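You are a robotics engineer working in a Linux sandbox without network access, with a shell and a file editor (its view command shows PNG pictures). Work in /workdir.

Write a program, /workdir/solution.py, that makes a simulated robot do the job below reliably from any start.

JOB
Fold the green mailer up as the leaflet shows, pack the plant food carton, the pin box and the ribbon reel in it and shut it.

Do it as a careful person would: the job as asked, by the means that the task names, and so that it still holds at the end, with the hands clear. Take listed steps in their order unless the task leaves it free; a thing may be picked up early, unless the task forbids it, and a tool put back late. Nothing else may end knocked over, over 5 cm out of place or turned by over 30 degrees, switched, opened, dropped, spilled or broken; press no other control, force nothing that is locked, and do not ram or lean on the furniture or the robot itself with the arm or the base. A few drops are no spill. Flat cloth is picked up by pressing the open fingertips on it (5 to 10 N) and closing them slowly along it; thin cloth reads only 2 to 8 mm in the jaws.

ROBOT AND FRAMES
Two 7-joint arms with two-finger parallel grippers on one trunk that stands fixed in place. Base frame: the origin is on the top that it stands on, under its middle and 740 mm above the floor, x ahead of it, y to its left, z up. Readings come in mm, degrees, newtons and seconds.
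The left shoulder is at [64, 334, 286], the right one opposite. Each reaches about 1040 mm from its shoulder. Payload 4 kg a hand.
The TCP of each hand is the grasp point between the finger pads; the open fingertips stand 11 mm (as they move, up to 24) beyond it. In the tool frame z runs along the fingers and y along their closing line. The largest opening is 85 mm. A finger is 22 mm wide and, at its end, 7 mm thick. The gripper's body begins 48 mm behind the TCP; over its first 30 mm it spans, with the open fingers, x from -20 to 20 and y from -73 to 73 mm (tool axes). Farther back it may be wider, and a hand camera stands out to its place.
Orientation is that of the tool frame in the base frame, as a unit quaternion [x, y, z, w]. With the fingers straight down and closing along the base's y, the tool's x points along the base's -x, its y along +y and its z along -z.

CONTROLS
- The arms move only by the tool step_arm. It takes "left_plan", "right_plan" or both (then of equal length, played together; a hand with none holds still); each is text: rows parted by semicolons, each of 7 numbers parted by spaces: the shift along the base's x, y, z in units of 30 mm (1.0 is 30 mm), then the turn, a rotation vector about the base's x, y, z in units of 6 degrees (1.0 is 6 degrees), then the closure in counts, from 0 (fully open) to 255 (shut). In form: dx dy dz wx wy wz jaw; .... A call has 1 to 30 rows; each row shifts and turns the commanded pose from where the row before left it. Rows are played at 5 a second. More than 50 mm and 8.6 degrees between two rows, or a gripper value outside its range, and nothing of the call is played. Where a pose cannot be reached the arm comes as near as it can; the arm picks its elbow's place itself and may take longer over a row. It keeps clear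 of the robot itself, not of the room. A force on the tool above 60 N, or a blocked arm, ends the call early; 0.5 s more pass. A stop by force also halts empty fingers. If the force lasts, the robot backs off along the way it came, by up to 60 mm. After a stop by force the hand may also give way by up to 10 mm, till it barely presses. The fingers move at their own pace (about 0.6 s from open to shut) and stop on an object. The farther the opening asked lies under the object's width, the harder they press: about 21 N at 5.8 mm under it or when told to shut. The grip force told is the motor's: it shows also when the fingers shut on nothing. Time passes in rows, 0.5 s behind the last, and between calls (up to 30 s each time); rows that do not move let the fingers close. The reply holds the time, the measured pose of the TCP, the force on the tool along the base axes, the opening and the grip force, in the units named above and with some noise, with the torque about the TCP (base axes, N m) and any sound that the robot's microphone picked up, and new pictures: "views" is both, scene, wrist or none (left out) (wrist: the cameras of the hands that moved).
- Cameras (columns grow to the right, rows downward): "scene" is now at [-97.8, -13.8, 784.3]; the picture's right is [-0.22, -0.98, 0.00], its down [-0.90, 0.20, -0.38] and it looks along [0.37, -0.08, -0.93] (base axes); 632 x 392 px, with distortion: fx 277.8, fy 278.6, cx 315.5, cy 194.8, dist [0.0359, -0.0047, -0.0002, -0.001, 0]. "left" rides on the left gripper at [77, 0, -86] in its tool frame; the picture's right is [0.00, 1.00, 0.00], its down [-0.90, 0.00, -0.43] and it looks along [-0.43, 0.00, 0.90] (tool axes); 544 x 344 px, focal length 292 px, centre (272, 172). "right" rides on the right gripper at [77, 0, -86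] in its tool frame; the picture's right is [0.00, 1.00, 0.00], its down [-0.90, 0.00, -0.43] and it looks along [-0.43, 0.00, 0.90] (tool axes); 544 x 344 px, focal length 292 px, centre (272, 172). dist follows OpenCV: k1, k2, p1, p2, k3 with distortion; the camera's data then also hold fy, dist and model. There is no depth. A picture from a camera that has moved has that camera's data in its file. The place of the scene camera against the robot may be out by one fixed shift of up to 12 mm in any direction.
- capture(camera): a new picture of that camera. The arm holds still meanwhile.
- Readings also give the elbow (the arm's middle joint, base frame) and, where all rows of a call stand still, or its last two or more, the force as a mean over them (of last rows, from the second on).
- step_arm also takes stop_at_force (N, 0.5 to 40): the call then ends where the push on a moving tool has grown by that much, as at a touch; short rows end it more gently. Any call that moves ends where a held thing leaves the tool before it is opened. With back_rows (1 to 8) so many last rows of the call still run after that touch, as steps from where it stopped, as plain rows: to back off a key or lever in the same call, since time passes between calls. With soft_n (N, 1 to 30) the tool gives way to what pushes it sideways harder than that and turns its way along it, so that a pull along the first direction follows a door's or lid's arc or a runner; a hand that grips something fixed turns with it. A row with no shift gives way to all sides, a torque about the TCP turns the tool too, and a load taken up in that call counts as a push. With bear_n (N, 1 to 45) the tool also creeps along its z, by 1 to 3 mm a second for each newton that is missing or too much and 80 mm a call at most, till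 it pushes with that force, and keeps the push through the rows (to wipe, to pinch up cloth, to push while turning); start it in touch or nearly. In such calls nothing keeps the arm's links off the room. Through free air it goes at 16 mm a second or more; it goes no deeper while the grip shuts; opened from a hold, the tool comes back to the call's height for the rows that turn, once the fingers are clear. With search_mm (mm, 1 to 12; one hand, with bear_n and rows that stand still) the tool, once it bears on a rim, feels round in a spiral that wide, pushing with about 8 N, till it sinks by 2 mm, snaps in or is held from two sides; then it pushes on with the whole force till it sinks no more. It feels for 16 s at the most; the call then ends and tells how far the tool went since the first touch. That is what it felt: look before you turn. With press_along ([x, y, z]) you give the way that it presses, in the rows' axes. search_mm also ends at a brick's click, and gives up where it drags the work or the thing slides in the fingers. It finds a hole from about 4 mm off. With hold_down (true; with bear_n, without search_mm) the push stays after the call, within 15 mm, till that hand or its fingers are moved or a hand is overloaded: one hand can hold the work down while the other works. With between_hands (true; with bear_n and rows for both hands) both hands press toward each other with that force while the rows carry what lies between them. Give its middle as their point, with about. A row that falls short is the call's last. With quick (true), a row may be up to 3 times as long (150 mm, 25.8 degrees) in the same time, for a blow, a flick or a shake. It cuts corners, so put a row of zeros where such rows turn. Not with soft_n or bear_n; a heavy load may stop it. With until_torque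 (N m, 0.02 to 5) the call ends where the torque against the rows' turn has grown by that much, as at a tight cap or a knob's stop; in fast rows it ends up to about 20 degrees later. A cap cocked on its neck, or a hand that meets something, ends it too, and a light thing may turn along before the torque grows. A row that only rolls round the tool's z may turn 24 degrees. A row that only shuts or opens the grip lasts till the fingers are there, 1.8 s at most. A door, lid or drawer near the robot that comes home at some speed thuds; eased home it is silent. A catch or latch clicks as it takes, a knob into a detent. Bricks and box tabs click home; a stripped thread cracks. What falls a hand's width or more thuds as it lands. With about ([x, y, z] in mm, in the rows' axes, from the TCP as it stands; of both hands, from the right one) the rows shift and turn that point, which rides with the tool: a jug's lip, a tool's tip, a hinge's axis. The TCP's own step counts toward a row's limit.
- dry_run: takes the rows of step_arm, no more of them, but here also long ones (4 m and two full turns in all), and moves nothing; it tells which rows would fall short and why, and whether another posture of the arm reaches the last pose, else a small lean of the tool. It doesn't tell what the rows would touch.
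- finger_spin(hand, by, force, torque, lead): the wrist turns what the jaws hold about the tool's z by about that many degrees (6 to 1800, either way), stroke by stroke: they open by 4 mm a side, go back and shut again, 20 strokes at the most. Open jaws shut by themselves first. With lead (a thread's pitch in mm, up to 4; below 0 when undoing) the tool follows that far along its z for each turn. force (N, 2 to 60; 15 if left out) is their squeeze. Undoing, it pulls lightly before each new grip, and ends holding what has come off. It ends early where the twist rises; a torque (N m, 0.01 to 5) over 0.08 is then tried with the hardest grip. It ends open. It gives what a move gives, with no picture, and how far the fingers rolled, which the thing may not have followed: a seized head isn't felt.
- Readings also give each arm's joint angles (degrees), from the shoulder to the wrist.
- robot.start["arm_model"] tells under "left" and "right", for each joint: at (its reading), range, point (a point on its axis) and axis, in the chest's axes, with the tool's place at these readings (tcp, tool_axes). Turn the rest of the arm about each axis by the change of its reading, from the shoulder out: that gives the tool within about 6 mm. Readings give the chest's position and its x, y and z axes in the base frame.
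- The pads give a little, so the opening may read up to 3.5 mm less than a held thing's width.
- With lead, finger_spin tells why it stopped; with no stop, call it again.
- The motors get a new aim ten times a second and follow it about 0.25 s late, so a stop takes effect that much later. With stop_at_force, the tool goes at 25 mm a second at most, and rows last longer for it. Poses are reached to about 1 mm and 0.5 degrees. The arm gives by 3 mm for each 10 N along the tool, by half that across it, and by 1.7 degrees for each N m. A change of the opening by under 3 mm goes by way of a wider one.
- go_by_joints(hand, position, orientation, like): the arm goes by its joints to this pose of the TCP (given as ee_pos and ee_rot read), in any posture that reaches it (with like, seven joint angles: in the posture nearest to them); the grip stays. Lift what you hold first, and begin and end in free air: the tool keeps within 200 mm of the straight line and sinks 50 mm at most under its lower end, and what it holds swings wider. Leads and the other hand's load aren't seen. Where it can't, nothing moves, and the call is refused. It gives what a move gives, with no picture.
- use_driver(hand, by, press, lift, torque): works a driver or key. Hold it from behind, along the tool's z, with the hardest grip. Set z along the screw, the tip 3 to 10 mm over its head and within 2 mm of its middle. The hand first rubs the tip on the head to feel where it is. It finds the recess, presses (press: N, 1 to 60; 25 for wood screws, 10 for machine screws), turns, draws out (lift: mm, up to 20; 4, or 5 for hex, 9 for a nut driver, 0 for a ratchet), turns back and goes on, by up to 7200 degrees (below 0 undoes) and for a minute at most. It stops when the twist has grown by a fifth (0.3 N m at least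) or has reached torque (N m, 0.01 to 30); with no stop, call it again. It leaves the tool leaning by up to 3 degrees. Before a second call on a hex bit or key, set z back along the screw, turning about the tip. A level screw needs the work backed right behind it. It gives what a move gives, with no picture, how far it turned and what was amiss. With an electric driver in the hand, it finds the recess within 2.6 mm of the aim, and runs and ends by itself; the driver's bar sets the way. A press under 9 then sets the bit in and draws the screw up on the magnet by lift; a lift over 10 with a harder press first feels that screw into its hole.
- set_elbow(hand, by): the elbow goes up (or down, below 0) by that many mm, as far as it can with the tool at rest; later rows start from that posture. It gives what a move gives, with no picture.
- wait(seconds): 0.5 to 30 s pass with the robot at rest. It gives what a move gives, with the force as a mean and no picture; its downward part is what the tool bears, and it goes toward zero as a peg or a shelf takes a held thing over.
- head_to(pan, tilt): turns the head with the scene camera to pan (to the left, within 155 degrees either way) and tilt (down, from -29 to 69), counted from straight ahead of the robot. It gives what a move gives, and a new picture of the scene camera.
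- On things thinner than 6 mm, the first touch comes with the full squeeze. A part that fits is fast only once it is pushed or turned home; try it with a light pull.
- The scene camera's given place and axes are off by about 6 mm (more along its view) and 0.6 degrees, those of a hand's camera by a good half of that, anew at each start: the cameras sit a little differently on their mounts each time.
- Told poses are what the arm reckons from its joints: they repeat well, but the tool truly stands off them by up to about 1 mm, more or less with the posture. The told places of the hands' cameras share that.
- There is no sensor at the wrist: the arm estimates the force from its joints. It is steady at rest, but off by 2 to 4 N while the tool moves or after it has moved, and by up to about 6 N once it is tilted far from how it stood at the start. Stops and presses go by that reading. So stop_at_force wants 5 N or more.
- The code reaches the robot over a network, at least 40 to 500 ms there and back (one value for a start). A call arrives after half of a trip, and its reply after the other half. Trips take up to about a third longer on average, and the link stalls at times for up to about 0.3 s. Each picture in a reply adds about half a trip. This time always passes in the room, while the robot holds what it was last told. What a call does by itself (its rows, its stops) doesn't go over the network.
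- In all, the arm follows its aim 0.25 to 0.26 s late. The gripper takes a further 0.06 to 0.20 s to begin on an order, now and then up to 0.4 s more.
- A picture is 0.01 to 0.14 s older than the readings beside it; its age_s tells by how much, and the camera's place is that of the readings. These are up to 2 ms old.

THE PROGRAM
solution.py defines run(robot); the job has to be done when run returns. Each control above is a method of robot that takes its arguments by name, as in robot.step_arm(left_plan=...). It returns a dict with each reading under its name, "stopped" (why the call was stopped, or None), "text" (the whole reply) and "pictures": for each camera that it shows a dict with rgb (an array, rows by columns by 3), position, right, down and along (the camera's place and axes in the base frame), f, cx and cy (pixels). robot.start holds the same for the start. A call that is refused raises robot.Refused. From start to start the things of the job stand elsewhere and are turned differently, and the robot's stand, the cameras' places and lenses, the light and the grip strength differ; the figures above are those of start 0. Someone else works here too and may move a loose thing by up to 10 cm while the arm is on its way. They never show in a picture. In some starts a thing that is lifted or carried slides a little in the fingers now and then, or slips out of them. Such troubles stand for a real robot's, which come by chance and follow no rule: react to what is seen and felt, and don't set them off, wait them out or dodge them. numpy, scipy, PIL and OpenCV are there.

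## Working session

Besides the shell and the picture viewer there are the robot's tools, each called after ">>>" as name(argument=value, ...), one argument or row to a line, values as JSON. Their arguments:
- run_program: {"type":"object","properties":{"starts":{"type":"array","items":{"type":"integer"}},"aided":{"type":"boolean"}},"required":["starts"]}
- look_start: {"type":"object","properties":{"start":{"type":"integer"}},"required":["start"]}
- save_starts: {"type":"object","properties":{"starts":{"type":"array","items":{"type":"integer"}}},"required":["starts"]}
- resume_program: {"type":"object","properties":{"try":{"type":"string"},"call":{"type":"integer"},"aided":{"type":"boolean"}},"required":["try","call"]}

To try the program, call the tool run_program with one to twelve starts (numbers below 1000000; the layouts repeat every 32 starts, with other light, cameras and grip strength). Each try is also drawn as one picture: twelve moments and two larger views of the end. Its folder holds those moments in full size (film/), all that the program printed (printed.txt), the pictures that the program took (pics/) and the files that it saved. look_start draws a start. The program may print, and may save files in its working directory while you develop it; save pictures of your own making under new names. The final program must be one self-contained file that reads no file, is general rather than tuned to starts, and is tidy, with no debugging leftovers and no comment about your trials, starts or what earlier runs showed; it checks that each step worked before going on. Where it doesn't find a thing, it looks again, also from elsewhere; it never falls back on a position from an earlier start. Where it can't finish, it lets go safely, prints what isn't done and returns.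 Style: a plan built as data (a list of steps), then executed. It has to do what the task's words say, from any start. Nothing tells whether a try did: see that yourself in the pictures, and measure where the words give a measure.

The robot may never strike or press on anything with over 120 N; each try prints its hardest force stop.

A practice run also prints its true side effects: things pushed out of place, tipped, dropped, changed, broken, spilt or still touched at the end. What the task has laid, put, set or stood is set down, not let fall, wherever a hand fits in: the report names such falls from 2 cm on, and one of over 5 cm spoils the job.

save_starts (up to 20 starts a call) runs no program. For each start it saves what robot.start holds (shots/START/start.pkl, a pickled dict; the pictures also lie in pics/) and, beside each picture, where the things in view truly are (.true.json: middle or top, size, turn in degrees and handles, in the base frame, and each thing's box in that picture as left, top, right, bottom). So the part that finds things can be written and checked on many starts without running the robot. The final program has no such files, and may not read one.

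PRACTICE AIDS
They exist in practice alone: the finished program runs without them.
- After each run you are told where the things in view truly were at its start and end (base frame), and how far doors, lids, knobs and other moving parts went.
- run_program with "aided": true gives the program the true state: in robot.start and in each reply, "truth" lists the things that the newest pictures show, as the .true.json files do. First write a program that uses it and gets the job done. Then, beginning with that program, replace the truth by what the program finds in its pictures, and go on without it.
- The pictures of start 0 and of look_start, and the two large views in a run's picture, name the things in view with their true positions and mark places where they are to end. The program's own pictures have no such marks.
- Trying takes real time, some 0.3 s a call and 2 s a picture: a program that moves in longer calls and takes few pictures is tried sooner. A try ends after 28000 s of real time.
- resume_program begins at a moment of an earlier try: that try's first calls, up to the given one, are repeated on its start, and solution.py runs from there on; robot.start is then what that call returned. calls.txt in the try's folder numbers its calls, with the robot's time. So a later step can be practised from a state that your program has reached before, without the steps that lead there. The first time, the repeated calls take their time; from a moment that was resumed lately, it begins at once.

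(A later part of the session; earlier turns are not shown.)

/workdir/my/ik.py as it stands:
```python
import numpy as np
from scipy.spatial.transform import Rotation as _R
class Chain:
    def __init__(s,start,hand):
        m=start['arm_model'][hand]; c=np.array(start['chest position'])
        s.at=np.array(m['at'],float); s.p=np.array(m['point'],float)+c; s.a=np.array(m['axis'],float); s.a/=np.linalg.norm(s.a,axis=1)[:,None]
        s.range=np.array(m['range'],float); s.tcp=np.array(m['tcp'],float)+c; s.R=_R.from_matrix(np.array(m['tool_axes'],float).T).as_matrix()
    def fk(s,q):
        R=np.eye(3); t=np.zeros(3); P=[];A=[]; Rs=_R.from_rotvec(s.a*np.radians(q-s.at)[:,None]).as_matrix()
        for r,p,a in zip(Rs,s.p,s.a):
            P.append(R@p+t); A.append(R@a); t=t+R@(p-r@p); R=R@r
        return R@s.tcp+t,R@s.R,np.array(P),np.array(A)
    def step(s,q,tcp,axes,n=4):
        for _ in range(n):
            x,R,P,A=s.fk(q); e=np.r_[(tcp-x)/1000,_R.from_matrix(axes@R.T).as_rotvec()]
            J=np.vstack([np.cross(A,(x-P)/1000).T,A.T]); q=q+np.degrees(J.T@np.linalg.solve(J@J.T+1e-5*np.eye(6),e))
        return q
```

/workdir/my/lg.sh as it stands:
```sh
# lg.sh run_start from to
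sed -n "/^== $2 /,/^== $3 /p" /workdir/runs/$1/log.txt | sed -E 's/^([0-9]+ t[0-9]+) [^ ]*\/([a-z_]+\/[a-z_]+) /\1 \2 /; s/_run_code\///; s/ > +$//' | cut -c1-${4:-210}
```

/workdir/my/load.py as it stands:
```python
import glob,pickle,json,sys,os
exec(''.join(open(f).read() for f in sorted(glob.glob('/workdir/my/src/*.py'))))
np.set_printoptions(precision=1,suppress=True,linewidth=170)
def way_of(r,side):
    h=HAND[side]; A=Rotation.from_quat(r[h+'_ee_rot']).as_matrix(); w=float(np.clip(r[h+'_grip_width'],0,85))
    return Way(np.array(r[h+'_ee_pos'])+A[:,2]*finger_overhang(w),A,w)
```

```bash
cd /workdir && cat my/src/e_moves.py
```

```text
# ---------------------------------------------------------------- hand movements
# Each function gives waypoints in the mailer's frame, or a list of strokes made of such
# waypoints, for the hand of side s. Card springs back, so flaps are bent well past square.

Flap = namedtuple("Flap", "hinge out length axes")


def extent(axes, direction, width=0):
    """How far the fingers' ends stand out from their middle in a direction."""
    return 11 * abs(axes[:, 0] @ direction) + (6 + width / 2) * abs(axes[:, 1] @ direction)


def off_contact(axes, normal):
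    """From where shut fingers touch a face with this normal to the middle of their ends."""
    return axes[:, :2] @ (vec(11, 6) * np.tanh(8 * normal @ axes[:, :2]))


def watching(s, roll=0):
    return Way(vec(135 * s, -45, 215), leaning(6, 0, roll * s - 90), 85)


def watching_from_aside(s):
    return leaning_on_side_wall(s)[-1].backed(130)


def holding_down(x, y, lean, width):
    axes = leaning(lean)
    down = Way(vec(x, y, 3 + extent(axes, UP)), axes, width)
    return [down.shifted(z=107), down.shifted(z=12), down.shifted(z=-8, rows=4)]


def feeling_edge(flap):
    return [at_edge(flap, flap.length + 8, 100), at_edge(flap, flap.length + 8, 12),
            at_edge(flap, flap.length + 6, -2, 3), at_edge(flap, flap.length - 4, -2, 4)]


def lifting_edge(flap, radius, top):
    """Push on the flap's edge and take it up by friction."""
    return [at_edge(flap, radius * cosd(a), (radius + 2) * sind(a) - 2)
            for a in (0, 3, 7, 12, *np.linspace(18, top, 7))]


def at_edge(flap, distance, height, rows=1):
    tip = flap.hinge + flap.out * (distance + extent(flap.axes, flap.out)) + UP * (height + extent(flap.axes, UP))
    return Way(tip, flap.axes, 0, rows)


def behind_flap(flap, angle, radius, rows=1):
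    normal = flap.out * sind(angle) - UP * cosd(angle)
    tip = (flap.hinge + 1.5 * (UP + normal) + radius * (flap.out * cosd(angle) + UP * sind(angle))
           + off_contact(flap.axes, normal if angle > 90 else flap.out))
    tip[2] = max(tip[2], extent(flap.axes, UP) + 4)
    return Way(tip, flap.axes, 0, rows)


def bending_over(lifted, flap, angle, seconds):
    """Go round behind a lifted flap, push it over to the angle, hold it there and let it come back."""
    length, radius = flap.length, flap.length - 13
    there = [behind_flap(lifted, 65, length + 8), behind_flap(lifted, 45, length + 14),
             behind_flap(flap, 45, length + 14), behind_flap(flap, 9, length + 10), behind_flap(flap, 12, length - 6)]
    there += [behind_flap(flap, a, radius + np.interp(a, [20, 70, 100], [3, -6, 0])) for a in np.linspace(22, angle, 12)]
    back = [behind_flap(flap, a, radius) for a in np.linspace(angle, 0.6 * angle - 8, 5)[1:]]
    return [there, [behind_flap(flap, angle, radius, 5 * seconds)],
            back + [behind_flap(flap, 0.6 * angle - 12, length + 25)]]


def front_wall_flap(s, x=22, lean=0):
    return Flap(vec(x * s, -56.5, 0), vec(0, -1, 0), 69, leaning(lean, lean * s))


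def inner_wall_flap(s):
    return Flap(vec(169.2 * s, 0, 0), vec(s, 0, 0), 66, leaning(22))


def back_ear_flap(s, y=79, outward=0):
    return Flap(vec(90 * s, y, 0), vec(s, 0, 0), 50.5, leaning(30, outward * s))


def sweeping_front_ear(s, angle=158):
    axes = leaning(10)

    def at(a, rows=1):
        normal = vec(s * sind(a), -cosd(a), 0)
        hinge = vec(90 * s, np.interp(a, [40, 90, 150], [-57, -62, -70]), np.interp(a, [15, 45], [22, 35]))
        tip = hinge + np.interp(a, [0, 60, 120], [41, 44, 38]) * vec(s * cosd(a), sind(a), 0)
        return Way(tip + 1.5 * normal + off_contact(axes, normal) * vec(1, 1, 0), axes, 0, rows)

    before = Way(vec(131 * s, -122, 22), axes)
    return [[before.shifted(z=80), before] + [at(a) for a in np.linspace(-10, 45, 6)],
            [at(a) for a in np.linspace(55, angle, 10)] + [at(angle, 18)],
            [at(a) for a in np.linspace(angle, 80, 5)[1:]] + [at(80).shifted(z=75)]]


def righting_front_wall(s, further=0.0):
    def at(y, z, rows=1):
        return Way(vec(75 * s, y, z), leaning(10), 0, rows)

    return [[at(-122, 100), at(-122, 44), at(-76, 46), at(-67 + further, 46, 3)], [at(-85, 50), at(-90, 100)]]


def taking_back_ear(s):
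    pinch = Way(vec(91 * s, 92, 26), leaning(25))
    return [pinch.shifted(z=70, width=40), pinch.but(width=40), pinch.but(rows=4), pinch.but(rows=2)]


def raising_back_wall(s, start=0.0, angle=84.5):
    """The wall is pushed up by the rear edge of its folded ear."""
    def at(a, push, rows=1):
        axes = leaning(np.interp(a, [0, 60], [3, 18]))
        along, above = 65 - push, np.interp(a, [30, 80], [17, 25])
        contact = vec(90.5 * s, 56.5 + along * cosd(a) - above * sind(a), 1.5 + along * sind(a) + above * cosd(a))
        return Way(contact - 11 * axes[:, 0], axes, 0, rows)

    return [[at(start, -10).shifted(z=75), at(start, -10), at(start, 4, 3)],
            [at(a, 6) for a in np.linspace(start + 5, angle, 18)]]


def leaving_floor(s):
    return [[Way(vec(23 * s, 0, 20), leaning(12), 50), Way(vec(30 * s, 0, 50), leaning(15), 40),
             Way(vec(50 * s, 0, 90), leaning(15), 30), taking_raised_ear(s)[0]]]


def taking_raised_ear(s):
    """The jaws shut just clear of the floor, on which they then bear."""
    pinch = Way(vec(90 * s, 26, 7.3), leaning(17))
    return [pinch.shifted(0, -25, 82, width=30), pinch.shifted(z=2, width=30),
            pinch.but(width=12, rows=2), pinch, pinch.but(rows=2)]


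def astride_side(s, x, z, outward=0.0, width=0.0, lean=28.0, rows=1):
    """The inner finger's end is at (x, z); the outer finger is outside the side wall."""
    inner = vec(s * x, 8, z + 11 * sind(lean))
    return Way(inner + vec(s * cosd(outward), 0, -sind(outward)) * width / 2, leaning(lean, s * outward), width, rows)


def raising_side(s):
    """Get under the inner wall and stand the outer wall up by it."""
    def under(wall, flap, width):
        crease = vec(93.2, 1.5) + 76 * vec(cosd(wall), sind(wall))
        along = vec(cosd(wall + flap), sind(wall + flap))
        x, z = crease + (48 * along if wall + flap > 65 else 66 * along - 18 * vec(cosd(65), sind(65)))
        return astride_side(s, x + 8, z - 6, 25, width, np.interp(wall, [30, 90], [18, 28]))

    stages = ((0, 25, 0), (0, 33, 0), (0, 42, 0), (0, 50, 5), (5, 55, 15), (12, 60, 25), (20, 60, 35),
              (30, 60, 45), (42, 60, 58), (54, 60, 58), (66, 60, 62), (78, 60, 70), (88, 65, 76))
    return [[astride_side(s, 246, z, 25, 0, 18) for z in (100, 9)] + [under(*stage) for stage in stages],
            [astride_side(s, x, z, 25, width) for x, z, width in ((42, 80, 74), (41, 78, 60), (42, 76, 58))]]


def raising_sprung_side(s):
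    """Stand up a side wall that has been folded and has sprung half open."""
    return [[astride_side(s, x, z, 25, 58) for x, z in ((125, 120), (113, 97), (95, 85), (73, 78), (42, 76))]]


def rolling_side_in(s):
    """Roll the inner wall over the ears and down, till its tabs are over their slots."""
    def rolled(angle, radius):
        outward = np.interp(angle, [190, 225, 250], [25, 8, 0])
        x = 86.2 + radius * cosd(angle) + 1.5 * sind(angle)
        z = 71 + radius * sind(angle) - 1.5 * cosd(angle) - 5 * abs(sind(angle))
        return astride_side(s, x, z, outward, (96.5 - x) / cosd(outward))

    return [[rolled(angle, 48) for angle in (183, 192, 205)],
            [rolled(angle, 50) for angle in (218, 230, 242, 252, 259, 265, 268)],
            [astride_side(s, 85.7, 20, 0, 8, rows=rows) for rows in (1, 3)]]


def pushing_side_home(s, pinch):
    """The palm pushes the tabs into their slots; the jaws keep the opening that they have."""
    def astride(*stations):
        return [astride_side(s, 90.2 - width / 2, z, 0, width, rows=rows) for z, width, rows in stations]

    return [astride((10, pinch, 2), (-8, pinch, 7), (-8, pinch, 4)),
            astride((6, pinch, 2), (8, 30, 3), (40, 30, 1)) + [astride_side(s, 75, 95, 0, 30).shifted(y=-30)]]


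def seating_side(s):
    top = Way(vec(87.5 * s, -20, 68), leaning(22))
    return [[top.shifted(z=35), top.shifted(z=16), top.but(rows=5)], [top.shifted(z=12, rows=2), top.shifted(z=35)]]


def taking_side_wall(s, y):
    pinch = Way(vec(89.7 * s, y, 45), leaning(25))
    return [pinch.shifted(0, -20, 55, width=30), pinch.but(width=30), pinch.but(rows=4), pinch.shifted(z=-4, rows=2)]


def leaning_on_side_wall(s):
    """One finger of the open hand rests on the wall; the rest of the hand is clear of the lid."""
    rest = Way(vec(91 * s, 0, 66) + 40 * vec(s * cosd(28), 0, -sind(28)), leaning(10, 28 * s), 80)
    return [rest.shifted(z=44), rest.shifted(z=14), rest.but(rows=4)]


def sweeping_wing(s, lid_y=69.0, lift=True):
    """lid_y is where the lid stands at the height of the wing's tip."""
    def at(a, radius, rows=1):
        tip = vec(s * (82 + radius * cosd(a) + np.interp(a, [110, 150], [7, 0])),
                  lid_y - radius * sind(a) + np.interp(a, [40, 118, 175], [7, -8.5, -1]), 122)
        return Way(tip, leaning(35), 0, rows)

    if lift:
        start = [[at(0, 80), at(0, 63), at(0, 54, 3)], [at(a, 54) for a in (5, 10, 16, 23, 30, 40, 50, 60)]]
    else:
        start = [[at(0, 80), at(0, 46), at(30, 46), at(55, 48)]]
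    return start + [[at(70, 50), at(85, 46)] + [at(a, 44) for a in (100, 115, 130, 145)],
                    [at(160, 44), at(175, 44), at(175, 44, 15)],
                    [at(a, 44) for a in (150, 125, 100, 80)] + [at(60, 80)]]


def across(s, lean):
    """Axes of a hand whose jaws close along the mailer's Y."""
    return leaning(lean, 0, 90 + 90 * s)


def bending_tuck(s, hinge_y=63.7, lid=-7.0):
    """Pinch the upright tuck flap and bend it forward; lid is the lid's forward lean."""
    def at(lean, fold, width=0, height=37, rows=1):
        tip = (vec(25 * s, hinge_y, 70) + 109.6 * vec(0, -sind(lean), cosd(lean))
               + height * vec(0, -sind(lean + fold), cosd(lean + fold)))
        return Way(tip, across(s, lean + fold), width, rows)

    return [[at(lid, -lid, 60, 90), at(lid, -lid, 60), at(lid, -lid, rows=4)],
            [at(*angles) for angles in np.linspace((lid, -lid), (-25, 82), 8)] + [at(-25, 82, rows=8)],
            [at(-15, 62), at(-5, 42), at(-5, 42, 30, rows=3), at(-5, 42, 30, 90)]]


def on_lid(s, y, z, lean, width, rows=1):
    """The front finger's end is at (y, z)."""
    return Way(vec(10 * s, y, z) + width / 2 * vec(0, cosd(lean), sind(lean)), across(s, lean), width, rows)


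def shutting_lid(s):
    """The rear finger pushes the lid down while the front one steers the tuck behind the front wall."""
    strokes = (((30, 265, 10, 0), (100, 250, 10, 0), (100, 172, 10, 0)),
               ((70, 174, 8, 0), (35, 168, 4, 20)),
               ((5, 155, 0, 45), (-20, 140, 0, 55), (-45, 138, 0, 55), (-66, 136, 0, 55)),
               ((-63, 126, 6, 56), (-57, 116, 12, 56), (-51, 107, 18, 54), (-44, 99, 23, 52)),
               ((-46, 90, 27, 52), (-48, 80, 31, 52)),
               ((-49, 78, 20, 52), (-50, 77, 10, 52), (-50, 76, 0, 52)),
               ((-50, 71, 0, 52, 3),),
               ((-50, 100, 0, 52),))
    return [[on_lid(s, *station) for station in stroke] for stroke in strokes]


def pressing_lid(s):
    return [[on_lid(s, -40, z, 0, 0, rows) for z, rows in ((100, 3), (80, 1), (70.5, 3), (70.5, 12))],
            [on_lid(s, -40, 130, 0, 0)]]


def opened(way, width):
    """The same place of the hand with the jaws this far open."""
    return way.backed(finger_overhang(way.width) - finger_overhang(width), width=width, squeeze=False)


def gripping(good, lean):
    """The hold on a good, in a frame under its middle that has X toward the hand's camera."""
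    return Way(UP * (3.5 + 11 * abs(sind(lean))), turn([0, lean, 0]) @ hanging(0), good.width, 1, True)


def reaching_for(grip):
    open_hand = grip.but(width=min(grip.width + 28, 85), squeeze=False)
    return [open_hand.backed(distance) for distance in (110, 65, 24, 0)]


def lowering_in(good, lean):
    """The jaws have room to open only along the box, so a good goes in crosswise."""
    grip = gripping(good, lean).at(vec(0, -2, -90))
    return [grip.shifted(y=-23, z=105)] + [grip.shifted(z=z) for z in (90, good.level + 14, good.level - 1)]


def standing_aside(s):
    """Places (base frame) at which a hand is out of the way and sees its side of the bench."""
    return [Way(vec(x, y * s, 370), turn([0, 18, 0]) @ hanging(0), 85) for x, y in ((410, 450), (350, 330), (290, 240))]


def joined(*stroke_lists):
    return [way for strokes in stroke_lists for stroke in strokes for way in stroke]
```

```bash
cd /workdir && cat my/src/a_base.py my/src/b_arm.py
```

```text
"""Fold the green mailer, pack the carton, the pin box and the reel in it, and shut it.

Lengths are in mm, angles in degrees and forces in newtons. The mailer's own frame has
its origin under the middle of its floor, Y toward the lid and Z up. The mailer is worked
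on with its lid toward the robot, so side +1 (its +X) is the left hand's and side -1 the
right hand's; a hand is named by its side.
"""
import itertools
from collections import namedtuple
from contextlib import suppress
from copy import deepcopy
from functools import partial

import cv2
import numpy as np
from scipy import ndimage, sparse
from scipy.sparse.csgraph import dijkstra
from scipy.spatial import cKDTree
from scipy.spatial.transform import Rotation

HAND = {1: "left", -1: "right"}
UP = np.array([0.0, 0.0, 1.0])


class Trouble(Exception):
    """A step cannot go on as planned."""


# ---------------------------------------------------------------- geometry

def vec(*values):
    return np.array(values, float)


def norm(v):
    return np.linalg.norm(v, axis=-1)


def unit(v):
    v = np.asarray(v, float)
    return v / np.maximum(norm(v), 1e-9)[..., None]


def dot(a, b):
    return np.sum(a * b, axis=-1)


def sind(angle):
    return np.sin(np.radians(angle))


def cosd(angle):
    return np.cos(np.radians(angle))


def bearing(y, x):
    return np.degrees(np.arctan2(y, x))


def wrap(angle, period=360):
    return (angle + period / 2) % period - period / 2


def turn(rotation_vector):
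    return Rotation.from_rotvec(rotation_vector, degrees=True).as_matrix()


def turn_between(old, new):
    return Rotation.from_matrix(new @ old.T).as_rotvec(degrees=True)


def about_z(angle):
    return np.array([[cosd(angle), -sind(angle), 0], [sind(angle), cosd(angle), 0], [0, 0, 1]])


def apply(rotations, points):
    return np.einsum("...ij,...j->...i", rotations, points)


def to_base(place, points):
    """Base coordinates of points given in a frame that lies at place = (x, y, yaw)."""
    return np.asarray(points, float) @ about_z(place[2]).T + vec(place[0], place[1], 0)


def to_local(place, points):
    return (np.asarray(points, float) - vec(place[0], place[1], 0)) @ about_z(place[2])


def shortfall(value, least):
    return np.maximum(least - value, 0)


class Way(namedtuple("Way", "tip axes width rows squeeze", defaults=(0, 1, False))):
    """A waypoint: the point between the fingers' ends, the tool's axes (as columns), the
    opening, the least number of rows to get there, and whether the jaws are told to shut."""

    @property
    def tcp(self):
        return self.tip - self.axes[:, 2] * finger_overhang(self.width)

    def distance(self, other):
        return norm(self.tip - other.tip) + norm(turn_between(self.axes, other.axes)) + abs(self.width - other.width)

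    def but(self, **changes):
        return self._replace(**{"rows": 1, **changes})

    def shifted(self, x=0.0, y=0.0, z=0.0, **changes):
        return self.but(tip=self.tip + vec(x, y, z), **changes)

    def backed(self, distance, **changes):
        return self.but(tip=self.tip - distance * self.axes[:, 2], **changes)

    def at(self, place):
        return self._replace(tip=to_base(place, self.tip), axes=about_z(place[2]) @ self.axes)

    def seen_from(self, place):
        return self._replace(tip=to_local(place, self.tip), axes=about_z(-place[2]) @ self.axes)


def place_under(way, local):
    """The place of the frame in which a waypoint is the local one."""
    yaw = bearing(*(way.axes @ local.axes.T)[1::-1, 0])
    return vec(*(way.tip - about_z(yaw) @ local.tip)[:2], yaw)


def finger_overhang(width):
    """How far the fingers' ends stand beyond the TCP at this opening."""
    return np.sqrt(57.15 ** 2 - (np.clip(width, 0, 85) / 2 - 5) ** 2) - 32.1


def hanging(camera_bearing):
    """Axes of a tool that points straight down and has its camera toward this bearing."""
    return about_z(camera_bearing) @ np.diag([1.0, -1.0, -1.0])


def leaning(front=0.0, side=0.0, camera_bearing=-90.0):
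    """Tool axes in the mailer's frame; the wrist leans toward its front and its +X."""
    return turn([0, side, 0]) @ turn([front, 0, 0]) @ hanging(camera_bearing)


# ---------------------------------------------------------------- the robot's body

SHOULDER = {side: vec(60, 330 * side, 285.6) for side in HAND}
UPPER_ARM, FOREARM, WRIST_TO_TCP = 420.8, 314.3, 309.4
MAST = np.array([(32, 0, 108, 48)] + [(25 - 0.24 * z, 0, z, 28) for z in range(150, 700, 35)], float)
PEDESTALS = np.array([(0, 0, 25, 54), (0, 0, 70, 48)]
                     + [(60, 330 * side, z, 52) for side in HAND for z in range(30, 320, 40)], float)
TRUNK = np.vstack([MAST, PEDESTALS])
UPPER_ARM_ROOM = {side: np.array([(60, 330 * side, z, 66) for z in range(290, 460, 40)], float) for side in HAND}


def gap(balls, others):
    """The least clearance between two sets of balls (x, y, z, radius), for each pose."""
    a, b = balls[..., :, None, :], others[..., None, :, :]
    return (norm(a[..., :3] - b[..., :3]) - a[..., 3] - b[..., 3]).min(axis=(-1, -2))


class Arm:
    """One arm at each of some waypoints, its elbow up or as near as can be to a given place."""

    # Balls in the tool's frame: x, y, z, radius, and how y follows half the opening.
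    GRIPPER = np.array(
        [(0, k * y, z, r, k * follows) for k in (1, -1) for y, z, r, follows in
         ((4, 8, 12, 1), (7, -9, 14, 1), (18, -29, 18, 1), (34, -46, 20, 0.5), (48, -66, 22, 0))]
        + [(0, 0, -60, 28, 0), (72, 0, -98, 26, 0), (55, 25, -165, 25, 0), (55, -25, -165, 25, 0)]
        + [(0, 0, -z, 42, 0) for z in range(105, 316, 35)], float)
    LOAD = np.array([(x, 0, 8, 26, 0) for x in (-32, 32)], float)

    def __init__(self, side, ways, elbow=None):
        self.side = side
        self.shape = np.vstack([self.GRIPPER, self.LOAD]) if ways[0].squeeze else self.GRIPPER
        self.axes = np.array([way.axes for way in ways])
        self.width = np.array([way.width for way in ways], float)
        self.along = self.axes[:, :, 2]
        self.tcp = np.array([way.tip for way in ways]) - self.along * finger_overhang(self.width)[:, None]
        self.wrist = self.tcp - WRIST_TO_TCP * self.along
        self.span = norm(self.wrist - SHOULDER[side])
        out = unit(self.wrist - SHOULDER[side])
        toward = UP if elbow is None else elbow - SHOULDER[side]
        up = unit(toward - out * dot(out, toward)[:, None])
        cos = np.clip((UPPER_ARM ** 2 + self.span ** 2 - FOREARM ** 2)
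                      / (2 * UPPER_ARM * self.span), -0.999, 0.999)[:, None]
        self.elbow = SHOULDER[side] + UPPER_ARM * (cos * out + np.sqrt(1 - cos ** 2) * up)

    def hand_balls(self):
        local = np.repeat(self.shape[None, :, :4], len(self.tcp), axis=0)
        local[:, :, 1] += self.shape[:, 4] * self.width[:, None] / 2
        local[:, :, :3] = self.tcp[:, None] + local[:, :, :3] @ self.axes.transpose(0, 2, 1)
        return local

    def balls(self):
        links = np.concatenate([np.linspace(self.wrist, self.elbow, 8, axis=1),
                                np.linspace(self.elbow, SHOULDER[self.side], 9, axis=1)], axis=1)
        links = np.concatenate([links, np.full(links.shape[:2] + (1,), 48.0)], axis=2)
        return np.concatenate([self.hand_balls(), links], axis=1)

    def joints(self):
        """The joint angles: each is the angle between the axes of the joints on either side of it."""
        links = [UP, unit(self.elbow - SHOULDER[self.side]), unit(self.wrist - self.elbow), self.along]
        shoulder, elbow, wrist = (unit(np.cross(a, b)) for a, b in zip(links, links[1:]))
        shoulder *= np.sign(dot(shoulder, elbow))[:, None]
        axes = [vec(0, 1, 0), UP, shoulder, links[1], elbow, links[2], wrist, links[3], -self.axes[:, :, 1]]
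        angles = [bearing(dot(np.cross(a, c), b), dot(a, c)) for a, b, c in zip(axes, axes[1:], axes[2:])]
        return np.transpose(angles) * vec(-self.side, 1, self.side, 1, self.side, 1, self.side)

    def strain(self):
        """Zero where the pose is within reach and clear of the trunk, else by how much it is not."""
        twist, bend, roll = self.joints().T[4:]
        return (shortfall(self.span, 255) + shortfall(715, self.span)
                + shortfall(norm((self.wrist - SHOULDER[self.side])[:, :2]), 150)
                + shortfall(bend, 10) + shortfall(112, bend)
                + shortfall(100, abs(twist)) + shortfall(155, abs(roll))
                + shortfall(gap(self.balls()[:, :-11], np.vstack([TRUNK, UPPER_ARM_ROOM[-self.side]])), 10))


def to_polar(side, way):
    """The wrist's bearing and distance from the shoulder, the tip's height, the tool's lean and its roll."""
    wrist = way.tip - (WRIST_TO_TCP + 20) * way.axes[:, 2] - SHOULDER[side]
    azimuth = bearing(wrist[1], wrist[0])
    lean = unit(np.cross(way.axes[:, 2], UP)) * np.degrees(np.arccos(np.clip(-way.axes[2, 2], -1, 1)))
    heading = bearing(*(turn(-lean) @ way.axes)[1::-1, 0])
    return vec(azimuth, norm(wrist[:2]), way.tip[2], *(lean @ about_z(heading))[:2], wrap(heading - azimuth))


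def from_polar(side, polar, like):
    azimuth, distance, height, lean_x, lean_y, roll = polar
    axes = about_z(azimuth + roll) @ turn([lean_x, lean_y, 0]) @ hanging(0)
    tip = SHOULDER[side] + distance * vec(cosd(azimuth), sind(azimuth), 0) + (WRIST_TO_TCP + 20) * axes[:, 2]
    return like.but(tip=vec(tip[0], tip[1], height), axes=axes)


class Rig:
    """Plays waypoints (base frame) on the robot and keeps track of where each hand is aimed."""

    ROW_MM, ROW_DEGREES, MAX_ROWS = 30.0, 7.0, 30
    NEWTONS_PER_MM = 2.6

    def __init__(self, robot):
        self.robot = robot
        self.reply = robot.start
        self.aim = {side: self.measured(side) for side in HAND}
        self.clicks = 0

    def reading(self, side, name):
        return np.array(self.reply[f"{HAND[side]}_{name}"], float)

    def measured(self, side):
        axes = Rotation.from_quat(self.reading(side, "ee_rot")).as_matrix()
        width = float(np.clip(self.reading(side, "grip_width"), 0, 85))
        return Way(self.reading(side, "ee_pos") + axes[:, 2] * finger_overhang(width), axes, width)

    def body(self, side):
        return Arm(side, [self.measured(side)], self.reading(side, "elbow")).balls()[0]

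    def roll(self, side):
        return -side * self.reading(side, "joint angles")[6]

    def resync(self, side):
        """Take the measured pose for the aim; the jaws keep their order."""
        now, aim = self.measured(side), self.aim[side]
        self.aim[side] = aim.but(tip=now.tcp + now.axes[:, 2] * finger_overhang(aim.width), axes=now.axes)

    def trim(self, side):
        """In free air a hand is where it is aimed, so the reckoned aim is drawn toward the reading."""
        aim, now = self.aim[side], self.measured(side)
        self.aim[side] = aim.but(tip=aim.tip + 0.4 * (now.tcp - aim.tcp),
                                 axes=turn(0.4 * turn_between(aim.axes, now.axes)) @ aim.axes)

    def call(self, control, **arguments):
        try:
            reply = getattr(self.robot, control)(**arguments)
        except self.robot.Refused as refusal:
            raise Trouble(f"{control} was refused: {refusal}") from refusal
        self.reply = {**self.reply, **reply}
        self.clicks += str(reply.get("heard")).count("click")
        return reply

    def rows(self, start, ways, pace):
        """The waypoints cut into steps that fit a row."""
        steps = []
        for way in ways:
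            shift, rotation = way.tcp - start.tcp, turn_between(start.axes, way.axes)
            count = max(way.rows, int(np.ceil(max(norm(shift) / (self.ROW_MM * pace),
                                                  norm(rotation) / min(self.ROW_DEGREES * pace, 8.3)))))
            for part in np.arange(1, count + 1) / count:
                axes = turn(rotation * part) @ start.axes
                width = start.width + (way.width - start.width) * part
                tip = start.tcp + shift * part + axes[:, 2] * finger_overhang(width)
                steps.append(Way(tip, axes, width, 1, way.squeeze))
            start = way
        return steps

    def plan_text(self, side, steps):
        rows = []
        for last, step in zip([self.aim[side]] + steps, steps):
            numbers = [*(step.tcp - last.tcp) / 30, *turn_between(last.axes, step.axes) / 6]
            jaw = 255 if step.squeeze else np.clip(255 - 3 * step.width, 0, 255)
            rows.append(" ".join(f"{number:.4f}" for number in numbers) + f" {jaw:.0f}")
        return ";".join(rows)

    def in_step(self, paths, pace):
        """The rows of paths = {side: waypoints}; the hand that is done first waits."""
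        steps = {side: self.rows(self.aim[side], ways, pace) for side, ways in paths.items()}
        count = max(map(len, steps.values()))
        return {side: rows + rows[-1:] * (count - len(rows)) for side, rows in steps.items()}

    def crowding(self, paths, pace):
        """By how much the arms would come too near each other on these paths."""
        return shortfall(gap(*(Arm(side, rows).balls() for side, rows in self.in_step(paths, pace).items())), 5).max()

    def move(self, paths, pace=1.0, touch=None, resumes=8):
        """Move the hands along paths = {side: waypoints}. With touch (a force), stop where
        something is met. Gives whether the move ran to its end."""
        steps = self.in_step(paths, pace)
        for first in range(0, max(map(len, steps.values())), self.MAX_ROWS):
            part = {side: rows[first:first + self.MAX_ROWS] for side, rows in steps.items()}
            plans = {f"{HAND[side]}_plan": self.plan_text(side, rows) for side, rows in part.items()}
            reply = self.call("step_arm", **plans, **({"stop_at_force": touch} if touch else {}))
            self.aim.update({side: rows[-1] for side, rows in part.items()})
            if reply["stopped"]:
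                left_over = {side: rows[first:] for side, rows in steps.items()}
                return self.after_stop(reply, left_over, pace, touch, resumes)
            if any("out of reach" in key for key in reply):
                for side in paths:
                    self.resync(side)
                raise Trouble("a pose was out of reach")
        return True

    def after_stop(self, reply, steps, pace, touch, resumes):
        """A stop takes both hands' aims back to where they are. Card that slips out from between
        open fingers is no reason to halt: such a move goes on, unless a click tells that it has done its work."""
        reason, paths = reply["stopped"], {side: [aim] for side, aim in self.aim.items() if side not in steps}
        for side in HAND:
            self.resync(side)
        if "left the tool" in reason and not any(self.aim[side].squeeze for side in HAND):
            row = int(reason.split("row ")[1].split()[0]) if "row " in reason else self.MAX_ROWS
            if resumes > 0 and "click" not in str(reply.get("heard")):
                paths.update({side: rows[row:] or rows[-1:] for side, rows in steps.items()})
            return not paths or resumes < 0 or self.move(paths, pace, touch, resumes - 1)
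        if touch and "as was asked" in reason:
            return False
        raise Trouble(reason)

    def can_reach(self, side, strokes):
        """Whether the robot itself finds that the hand can go along these strokes."""
        most = self.MAX_ROWS // len(strokes)
        some = [ways[n] for ways in strokes for n in np.unique(np.linspace(0, len(ways) - 1, most).astype(int))]
        return "fall short" not in self.call("dry_run", **{f"{HAND[side]}_plan": self.plan_text(side, some)})["text"]

    def take_posture(self, side, joints):
        """Rows let the elbow stray. Swing it to these joint angles, by steps so small that the hand keeps still."""
        now, aim = self.reading(side, "joint angles"), self.aim[side]
        if abs(joints[0] - now[0]) < 11:
            return
        with suppress(Trouble):
            for like in np.linspace(now, joints, 2 + int(abs(joints - now).max() / 30))[1:]:
                if self.call("go_by_joints", hand=HAND[side], position=aim.tcp.tolist(), like=like.tolist(),
                             orientation=Rotation.from_matrix(aim.axes).as_quat().tolist())["stopped"]:
                    return self.resync(side)

    def pinch_lightly(self, side, width, force):
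        """Set the jaws so that they close to under this width with less than this force."""
        for _ in range(5):
            too_hard, too_wide = self.reading(side, "gripper_force") - force, self.reading(side, "grip_width") - width
            if max(too_hard, too_wide) < 0:
                return
            change = np.clip(too_hard / 6, 0, 0.7) + 1 / 3 if too_hard >= 0 else -np.clip(too_wide, 0, 0.7) - 1 / 3
            self.move({side: [self.aim[side].but(width=self.aim[side].width + change, rows=3)]})

    def press(self, side, force):
        """Bear down with this force on what the hand rests on."""
        for _ in range(3):
            missing = force - self.reading(side, "wrist_force")[2]
            if abs(missing) < 4:
                return
            sink = np.clip(missing / self.NEWTONS_PER_MM, -5, 5)
            self.move({side: [self.aim[side].shifted(z=-sink, rows=2)]})
```

```bash
cd /workdir && cat my/st.py && cat my/sim.py | head -150 && ls my
```

```text
"""exec after load.py: job_at(run, step) -> Job with the logged state"""
def job_at(run, step):
    S=pickle.load(open(f'/workdir/runs/{run}/state.pkl','rb')); s=pickle.loads(S['states'][step]); r={}
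    for n,x in S['arm']:
        if n<=max(s['n'],1): r.update(x)
    class Rb: start=r
    job=Job(Rb); job.rig.aim={k:Way(*w) for k,w in s['aim'].items()}; job.mailer.__dict__=s['mailer']; job.mounts,job.holds,job.station=s['mounts'],s['holds'],s['station']
    job.lying={g:s['lying'][g.name] for g in GOODS if g.name in s['lying']}; job.room=Room.__new__(Room); job.room.__dict__,job.stations,job.busy=S['common']; job.T=s['T']
    return job
"""offline stand-in with drawn pictures: sim.py [-v] starts..."""
import sys,glob,json,os,pickle,time
os.makedirs('/tmp/sim',exist_ok=True); os.chdir('/tmp/sim')
exec(''.join(open(f).read() for f in sorted(glob.glob('/workdir/my/src/*.py')))+'\nTRUTH=True\nLAST="99"\nRES=None\n'+open('/workdir/my/dev.py').read())
exec(open('/workdir/my/ik.py').read())
COL={YELLOW:(215,175,40),PURPLE:(130,60,160),PINK:(235,120,160)}
CAM=np.array([[0,1,0],[-0.9026,0,-0.4305],[-0.4305,0,0.9026]])
def RESULT(step):
    f=step.action.__name__; s=step.arguments[0] if step.arguments else 0
    if s not in (1,-1): return {}
    return {'fold_front_wall':{'front wall':85},'fold_front_ear':{part(s,'front ear'):92},'crease_inner_wall':{part(s,'inner wall'):27},'fold_back_ear':{part(s,'back ear'):90},
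      'raise_back_wall':{'back wall':86},'fold_side':dict.fromkeys(SIDE_WALL[s],90),'fold_wing':{part(s,'wing'):96},'fold_tuck':{'tuck':41},'shut_lid':{'lid':94,'tuck':85}}.get(f,{})
class Fake:
    class Refused(Exception): pass
    def __init__(s,st):
        s.start=pickle.load(open(f'/workdir/shots/{st}/start.pkl','rb')); s.s=dict(s.start); T={}
        for c in ['scene','left','right']:
            for t in json.load(open(f'/workdir/shots/{st}/pics/000_{c}.true.json'))['things']:
                if 'yaw' in t and 'centre' in t: T[t['name']]=vec(*t['centre'][:2],t['yaw'])
        if st==11: T['ribbon reel']=vec(149,-580,0)
        if st==17: T['plant food carton']=vec(250,480,20)
        s.m=Mailer(T['green mailer']); s.g={g:[T[g.name],0.] for g in GOODS}; rig=Rig(s); s.w=dict(rig.aim); s.held={}; s.worst={}; s.pinch=None
        V=[View(c,s.start['pictures'][c],np.zeros(6),np.vstack([rig.body(1),rig.body(-1)])) for c in('scene','left','right')]; s.room=Room(V,s.m.place)
        s.scene=pickle.load(open('/workdir/runs/041_start29/survey.pkl','rb'))['pictures']['scene']; s.q={k:rig.reading(k,'joint angles') for k in HAND}; s.ch={k:Chain(s.start,h) for k,h in HAND.items()}; s.clicks=0; s.nj=0
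    def truth(s):
        return [dict(name='green mailer',centre=[*s.m.place[:2],2],yaw=wrap(s.m.place[2]))]+[dict(name=g.name,centre=[*p[:2],z+8],yaw=p[2]) for g,(p,z) in s.g.items()]+[dict(name=my_name(n),now=s.m[n]) for n in PANELS]
    def capture(s,camera):
        if camera=='scene': p=dict(s.scene)
        else:
            w=s.w[1 if camera=='left' else -1]; r,d,a=CAM@w.axes.T; p=dict(s.start['pictures'][camera],position=w.tcp+w.axes@vec(77,0,-86),right=r,down=d,along=a)
        v=View(camera,p,np.zeros(6),None); im=np.full((p['rgb'].shape[0]*3,p['rgb'].shape[1]*3,3),70,np.uint8)
        def hull(P,c):
            q=v.project(P); q=q[q[:,0]>-999]
            if len(q)>2: cv2.fillConvexPoly(im,cv2.convexHull(np.rint(q*3+1).astype(np.int32)),c)
        hull(GROUND[s.room.within>0],(200,178,138)); L,n=ndimage.label(s.room.clear<0)
        for k in range(n): hull(GROUND[L==k+1],(225,225,220))
        R,S=s.m.frames()
        for i,pn in enumerate(PANELS.values()):
            o=np.array(pn.outline,float); o=np.linspace(o,np.roll(o,1,0),6).reshape(-1,2); hull(np.vstack([np.c_[o,np.full(len(o),z)] for z in(0,3)])@R[i].T+S[i],(75,140,85))
        for g,(pl,z) in sorted(s.g.items(),key=lambda x:x[1][1]):
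            P=to_base(pl,g.rim()[0] if g.is_round else np.array([(a*g.length/2,b*g.width/2,c) for a in(1,-1) for b in(1,-1) for c in(0,16)]))+UP*z; c=P.mean(0)+UP*8
            if range_to_card((R,S),v.eye,c[None])[0]>norm(c-v.eye)-2: hull(P,COL[g.colour])
        return dict(stopped=None,truth=s.truth(),pictures={camera:dict(p,rgb=cv2.resize(im,None,fx=1/3,fy=1/3,interpolation=cv2.INTER_AREA))})
    def head_to(s,pan,tilt): return {**s.s,**s.capture('scene')}
    def go_by_joints(s,hand,position,orientation,like):
        k=1 if hand=='left' else -1; q=s.ch[k].step(np.array(like),np.array(position),Rotation.from_quat(orientation).as_matrix(),12); s.nj+=1
        dev=max(norm(s.ch[k].fk(x)[0]-position) for x in np.linspace(s.q[k],q,7)); s.q[k]=q; s.s['clock']+=2
        if dev>12: s.worst[f'{s.n}dev']=round(dev)
        s.s.update({hand+'_elbow':s.ch[k].fk(q)[2][3],hand+'_joint angles':q}); return dict(s.s,stopped=None,truth=s.truth())
    def step_arm(s,left_plan=None,right_plan=None,stop_at_force=None):
        job=D['job']; P={k:np.array([r.split() for r in t.split(';')],float) for k,t in((1,left_plan),(-1,right_plan)) if t}; stack=[f.name for f in traceback.extract_stack()]
        W={k:[] for k in HAND}; width={k:s.s[HAND[k]+'_grip_width'] for k in HAND}
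        for i in range(len(next(iter(P.values())))):
            old=dict(s.w)
            for k,rows in P.items():
                r=rows[i]; assert norm(r[:3])*30<50 and norm(r[3:6])*6<8.6; A=turn(r[3:6]*6)@s.w[k].axes; tcp=s.w[k].tcp+r[:3]*30; w=(255-r[6])/3
                for g,(pl,z) in s.g.items():
                    if w==0 and width[k]>g.width and norm(tcp-vec(*pl[:2],z+22))<18: s.held[k]=(g,Way(tcp+A[:,2]*finger_overhang(g.width)-UP*z,A).seen_from(pl))
                if k in s.held and w>0: del s.held[k]
                if k in s.held: w=s.held[k][0].width
                s.w[k]=Way(tcp+A[:,2]*finger_overhang(w),A,w,1,k in s.held); width[k]=w
                if k in s.held: g,loc=s.held[k]; s.g[g]=[place_under(s.w[k],loc),s.w[k].tip[2]-loc.tip[2]]
                if 'carry' in stack and not {'take_hold','let_go','travel'}&set(stack): s.m.place=place_under(s.w[k],old[k].seen_from(s.m.place))
            if 'drag' in stack and all(w.tip[2]<5 for w in[*old.values(),*s.w.values()]):
                a,b=[(w[1].tip+w[-1].tip)/2 for w in(old,s.w)]; d=0.55*wrap(np.diff([bearing(*(w[1].tip-w[-1].tip)[1::-1]) for w in(old,s.w)])[0])
                s.m.place=vec(*(a+0.8*(b-a)+about_z(d)@(vec(*s.m.place[:2],0)-a))[:2],s.m.place[2]+d)
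            for k in HAND: W[k].append(s.w[k])
            s.s['clock']+=max(0.2,max(norm(r[i,:3])*30/25 for r in P.values())) if stop_at_force else 0.2
        s.s['clock']+=0.9
        for k,h in HAND.items():
            w=s.w[k]
            for x in W[k] if k in P else []:
                s.q[k]=s.ch[k].step(s.q[k],x.tcp,x.axes,3); lim=np.max([s.ch[k].range[:,0]-s.q[k],s.q[k]-s.ch[k].range[:,1]],axis=0); e=s.ch[k].fk(s.q[k])[2][3]
                if lim.max()>0: key=f'{s.n}q{lim.argmax()+1}{h[0]}'; s.worst[key]=max(s.worst.get(key,0),round(lim.max()))
                if (b:=70-(s.room.back[1]-e@s.room.back[0]))>0: key=f'{s.n}elbow'; s.worst[key]=max(s.worst.get(key,0),round(b))
            s.s.update({h+'_ee_pos':w.tcp,h+'_ee_rot':Rotation.from_matrix(w.axes).as_quat(),h+'_grip_width':max(w.width,6*('take_hold' in stack)),h+'_gripper_force':20*('take_hold' in stack),h+'_elbow':s.ch[k].fk(s.q[k])[2][3],h+'_joint angles':s.q[k]})
        c={'gap':-gap(Arm(1,W[1]).balls(),Arm(-1,W[-1]).balls()).min()}
        for k in P:
            st=Arm(k,W[k]).strain(); c['strain']=max(c.get('strain',0),st.max()); c['room']=max(c.get('room',0),(Space(s.room,k).cost(W[k])-st).max()-8)
            if 'travel' in stack: card=s.m.surface(); c['card']=max(c.get('card',0),-gap(Arm(k,W[k]).balls(),np.c_[card,np.zeros(len(card))]).min())
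        for n,x in c.items():
            if x>2: key=f'{s.n}{n}'+'T'*('travel' in stack); s.worst[key]=max(s.worst.get(key,0),round(x)); log('   !',key,round(x))
        heard=None
        if 'follow' in stack and s.todo is not None:
            for n,a in s.todo.items(): s.m.expect(n,a)
            s.todo=None; heard='click, click'
        return dict(s.s,stopped=None,truth=s.truth(),heard=heard)
Rig.press=lambda *a:None
Rig.can_reach=lambda *a:True
_acc=Job.accomplish
def wrapped(job,step):
    f=job.rig.robot; f.n=PLAN.index(step); f.todo=RESULT(step); return _acc(job,step)
Job.accomplish=wrapped
if __name__=='__main__':
    for st in map(int,sys.argv[1:]):
        LOG=open(f'log{st}.txt','w'); D.update(n=0,T={},P={},looks=[],states={}); f=Fake(st); t0=time.time()
        try: run(f)
        except Exception: traceback.print_exc()
        _print(st,'step',f.n,'calls',D['n'],'J',f.nj,'t',round(f.s['clock']),'cpu',round(time.time()-t0),'parks',open(f'log{st}.txt').read().count('clear_bench/park |'),f.worst,flush=True)
a.png
ang.py
b.png
build.py
chk.sh
col.py
d1.py
dev.py
e1.py
e2.py
e3.py
ed.py
fake.py
geom.py
ik.py
last.sh
lay.py
lg.sh
lib0.py
load.py
mk.sh
ops0.py
ortho.py
replay.py
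sheet.py
sim.py
src
st.py
t1.py
t10.py
t11.py
t12.py
t2.py
t3.py
t4.py
t5.py
t6.py
t7.py
t8.py
t9.py
tab.py
x1.py
x2.py
x3.py
```

```bash
cd /workdir && sh my/lg.sh 051_start26 0 3 200 | head -90
```

```text
== 0 look the bench over (call 0, cpu 0)
1 t2 _run_module_as_main/_run_code
2 t7 travel/fly | l (290,240,371) F(1,3,-1) w85 | r (411,-450,369) F(-1,1,-1) w85 >  @env=226,297,40,-51,0  
3 t9 travel/fly | l J (0,0,0) q(33,4,19,92,-6,102,-14) like(27,13,-5,-14)
4 t10 travel/fly | r J (0,0,1) q(-15,21,0,70,5,107,16) like(-15,0,5,16)
5 t12 survey
  FIT 0.95 (198,-446,295) err[-4.8, -2.5, 0.1] 
== 1 make room on the bench (call 7, cpu 9)
8 t21 clear_bench/find
  GOOD plant food carton (20,-125,54) (15,-127,-122)
  GOOD pin box (513,-596,5) (519,-592,4)
  GOOD ribbon reel (515,-452,0) (521,-448,144)
11 DRY every row is in reach
12 t32 travel/fly | l (-366,-25,114) F(-2,0,1) w80
13 t33 travel/fly | l J (0,0,0) q(93,32,-2,100,2,48,30) like(95,0,0,31)
  GOOD plant food carton (11,-132,58) (15,-127,-122)
15 t35 pick/close_in | l (-364,-36,27) F(-1,1,0) w80
  GOOD plant food carton (12,-131,58) (15,-127,-122)
  GRASP plant food carton left (11,-132,4) (-96,464,4,0,0,-26)
17 t36 close_on/close_on | l (-364,-36,4) F(-1,-1,1) w80
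18 t38 close_on/close_on | l (-364,-36,29) F(0,0,-2) w50 >  @pla=14,-127,34,-122,0  
19 t45 travel/fly | l (-499,456,95) F(0,-1,-1) w50 >  @pla=400,206,100,-100,0  
20 t46 travel/fly | l (-499,457,35) F(0,0,1) w50 >  @pla=401,206,40,-100,0  
21 t47 park/transfer | l (-499,456,19) F(0,1,0) w50 >  @pla=400,206,25,-99,0  
22 t48 transfer/put | l (-498,457,3) F(-1,0,3) w50 >  @pla=401,205,8,-99,0  
23 t51 put/release | l (-499,456,37) F(-1,-1,0) w58
24 t52 clear_bench/park | l (-499,457,112) F(0,0,-1) w78
  GOOD plant food carton (400,199,80) (401,206,-99)
== 2 slide the blank to the middle (call 25, cpu 14)
  FIT 0.96 (198,-446,295) err[-4.6, -2.6, 0.1] 
27 t58 travel/fly | l (-110,98,53) F(-3,0,1) w0 | r (70,45,53) F(-2,0,0) w0 >  @gre=150,-499,2,-87,0 @rib=520,-458,8,139,0  
28 t64 slide_blank/drag | l (-161,38,68) F(-2,0,0) w0 | r (23,79,67) F(-2,-1,-1) w0 >  @gre=154,-476,2,-83,0  
  FIT 0.84 (149,-480,277) err[-5.3, -4.0, -0.0] 
30 t67 travel/fly | l (-150,9,52) F(-1,0,0) w0 | r (70,62,53) F(-2,-1,-3) w0
31 t73 slide_blank/drag | l (-227,73,7) F(1,-2,5) w0 | r (-1,53,6) F(3,3,9) w0 >  @gre=148,-404,2,-97,0  
32 t74 slide_blank/drag | l (-229,74,67) F(-2,1,0) w0 | r (-4,51,67) F(-2,0,-1) w0
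  FIT 0.85 (143,-406,262) err[-4.1, -3.1, 0.1] 
34 t76 travel/fly | l (-130,-27,53) F(-2,-1,0) w0 | r (-31,153,52) F(0,-2,1) w0
35 t83 slide_blank/drag | l (-211,28,7) F(0,-3,5) w0 | r (-15,84,6) F(0,3,10) w0 >  @gre=111,-335,2,-125,0  
36 t87 slide_blank/drag | l (-235,75,68) F(-1,-1,-1) w0 | r (-35,27,67) F(-1,0,-2) w0 >  @gre=100,-275,2,-145,0  
  FIT 0.90 (95,-281,215) err[-5.5, -6.0, 0.2] 
38 t90 travel/fly | l (-28,10,53) F(-1,-2,0) w0 | r (-69,171,52) F(-1,-1,-1) w0
39 t96 slide_blank/drag | l (-125,7,7) F(1,-3,4) w0 | r (-18,134,6) F(-3,4,9) w0 >  @gre=123,-211,2,-176,0  
40 t99 slide_blank/drag | l (-148,18,67) F(-2,-1,0) w0 | r (-8,108,67) F(-2,-1,0) w0 >  @gre=138,-190,2,174,0  
  FIT 0.95 (133,-194,174) err[-5.4, -4.0, 0.3] 
42 t101 travel/fly | l (51,-64,53) F(-1,-1,0) w0
43 t103 travel/fly | l J (0,0,0) q(69,42,-1,98,-29,53,-49) like(70,0,-30,-49)
44 t105 travel/fly | r (-68,45,51) F(0,-1,-1) w0
45 t111 slide_blank/drag | l (-40,-109,7) F(4,-1,6) w0 | r (-56,50,6) F(-3,2,10) w0 >  @gre=143,-178,2,162,0  
46 t116 slide_blank/drag | l (-117,-117,67) F(1,-2,0) w0 | r (-36,23,67) F(0,-1,-1) w0 >  @gre=158,-149,2,145,0  
  FIT 0.95 (154,-153,145) err[-4.3, -3.7, -0.3] 
48 t120 travel/fly | l (110,26,52) F(1,-2,0) w0
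49 t121 travel/fly | r (-51,63,53) F(2,0,2) w0
50 t128 slide_blank/drag | l (99,-78,7) F(2,1,6) w0 | r (-11,41,7) F(-4,0,10) w0 >  @gre=171,-116,2,126,0  
51 t135 slide_blank/drag | l (63,-176,6) F(4,3,7) w0 | r (62,-14,6) F(-4,3,13) w0 >  @gre=177,-70,2,102,0  
52 t137 slide_blank/drag | l (60,-180,68) F(0,-1,0) w0 | r (66,-16,67) F(1,-2,-2) w0 >  @gre=177,-68,2,101,0  
  FIT 0.92 (174,-73,100) err[-2.8, -4.7, -0.6] 
54 t139 travel/fly | l (50,-27,52) F(3,-1,0) w0 | r (-50,99,52) F(2,1,0) w0
55 t140 travel/fly | l J (0,0,0) q(62,39,15,107,-34,58,-24) like(63,17,-35,-24)
56 t142 travel/fly | r J (0,0,0) q(48,26,-1,141,-34,34,-16) like(49,0,-34,-16)
57 t146 slide_blank/drag | l (31,-52,68) F(2,0,0) w0 | r (-72,72,67) F(-1,2,0) w0 >  @gre=199,-79,2,101,0  
  FIT 0.94 (195,-85,101) err[-3.8, -5.6, -0.1] 
59 t149 travel/fly | l (136,-45,214) F(1,0,1) w85 | r (-135,-45,215) F(0,0,0) w85
60 t151 travel/fly | l J (0,0,0) q(82,8,31,115,-11,61,-126) like(80,28,-11,-127)
61 t152 travel/fly | l J (0,0,0) q(68,8,16,115,-9,60,-129) like(67,13,-8,-130)
62 t154 travel/fly | r J (0,0,0) q(47,1,19,123,-2,62,-86) like(28,0,-2,-86)
66 t157 travel/fly | l (135,-45,215) F(0,-1,1) w85 | r (-135,-46,215) F(1,0,1) w85
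67 t159 travel/fly | r J (0,0,0) q(45,1,17,123,-2,62,-16) like(28,0,-2,-16)
  FIT 0.96 (199,-80,101) err[0.2, -0.7, 0.1] 
== 3 fold the front wall up (call 70, cpu 20)
```

```bash
cd /workdir && grep -n "^==\|@lea\|@sam\|STOP\|stop\|TROUBLE\|!" runs/051_start26/log.txt | cut -c1-220 | head -50; cat my/ed.py
```

```text
1:== 0 look the bench over (call 0, cpu 0)
8:== 1 make room on the bench (call 7, cpu 9)
29:== 2 slide the blank to the middle (call 25, cpu 14)
70:== 3 fold the front wall up (call 70, cpu 20)
85:== 4 fold the first front ear in (call 86, cpu 21)
86:87 t196 run_code/fold_front_ear/travel/fly | r (-132,-115,113) F(1,1,2) w0 >  @gre=198,-81,2,101,0 stopped in row 5 (right hand): the force on the tool passed its limit at 60 N (the readings are from after the stop); 
87:PRINT fold the first front ear in: stopped in row 5 (right hand): the force on the tool passed its limit at 60 N (the readings are from after the stop); the commanded pose is now the measured one
95:97 t207 e_as_main/_run_code/fold_front_ear | r (-130,-147,99) F(1,1,-1) w6 >  stopped in row 4 (right hand): the force on the tool passed its limit at 100 N (the readings are from after the stop); the commanded pose i
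96:PRINT fold the first front ear in: stopped in row 4 (right hand): the force on the tool passed its limit at 100 N (the readings are from after the stop); the commanded pose is now the measured one
104:107 t219 e_as_main/_run_code/fold_front_ear | r (-131,-143,102) F(1,1,2) w4 >  stopped in row 4 (right hand): the force on the tool passed its limit at 72 N (the readings are from after the stop); the commanded pose 
105:PRINT fold the first front ear in: stopped in row 4 (right hand): the force on the tool passed its limit at 72 N (the readings are from after the stop); the commanded pose is now the measured one
118:== 5 crease the first inner wall (call 123, cpu 24)
126:== 6 fold the first back ear in (call 132, cpu 24)
136:== 7 fold the second front ear in (call 143, cpu 24)
137:144 t275 as_main/_run_code/keep_hold/let_go | l (64,32,14) F(2,-1,0) w70 >  stopped in row 4 (left hand): the held thing left the tool; the commanded pose is now the measured one 
138:145 t277 n_code/keep_hold/let_go/after_stop | l (67,33,111) F(0,0,0) w60 | r (-135,-46,216) F(1,2,-1) w85 >   
152:== 8 set the front wall upright (call 162, cpu 25)
158:== 9 crease the second inner wall (call 169, cpu 26)
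165:== 10 fold the second back ear in (call 177, cpu 26)
174:== 11 slide the lid out from under the mast (call 187, cpu 26)
175:188 t344 as_main/_run_code/keep_hold/let_go | r (-66,32,15) F(1,0,1) w60 >  stopped in row 4 (right hand): the held thing left the tool; the commanded pose is now the measured one 
176:189 t345 n_code/keep_hold/let_go/after_stop | l (134,-45,215) F(1,-1,0) w85 | r (-67,33,112) F(0,0,-1) w60 >   
188:== 12 fold the back wall up (call 204, cpu 27)
207:== 13 roll the first side wall in (call 226, cpu 28)
229:== 14 slide the box to the middle (call 251, cpu 28)
242:== 15 roll the second side wall in (call 267, cpu 29)
254:279 t485 module_as_main/_run_code/fold_side | r (-90,7,15) F(0,1,2) w9 (9.2 g3) >  [90.4 60.5 119.1 tabX 86.6 z 5.9] stopped in row 5 (right hand): the held thing left the tool; the commanded pose is now the measured
255:280 t487 ain/_run_code/fold_side/after_stop | l (89,-5,44) F(2,0,11) w10 (9.6 g30) | r (-90,6,11) F(-6,5,34) w10 (9.6 g5) >  [89.6 91.1 89.3 tabX 86.7 z 2.4]  {'heard': 'click, click'}
266:== 16 pack the plant food carton (call 294, cpu 30)
289:== 17 pack the pin box (call 319, cpu 31)
293:323 t551 /transfer/pick/close_in/travel/fly | r (-625,-288,150) F(14,-1,52) w74 >  @pin=472,-769,8,-40,0 @rib=505,-732,8,23,0 @lea=734,-662,133,-14,0  
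F={k:'/workdir/my/src/'+v+'.py' for k,v in dict(a='a_base',b='b_arm',c='c_model',d='d_vision',e='e_moves',f='f_room',g='g_job').items()}
F['dev']='/workdir/my/dev.py'; F['sim']='/workdir/my/sim.py'
def sub(f,a,b):
    f=F.get(f,f); s=open(f).read(); assert s.count(a)==1,(f,a,s.count(a)); open(f,'w').write(s.replace(a,b))
def span(f,a,z,b):
    """replace from a up to (not including) z"""
    f=F.get(f,f); s=open(f).read(); assert s.count(a)==1,(f,a,s.count(a)); i=s.index(a); j=s.index(z,i+1); open(f,'w').write(s[:i]+b+s[j:])
```

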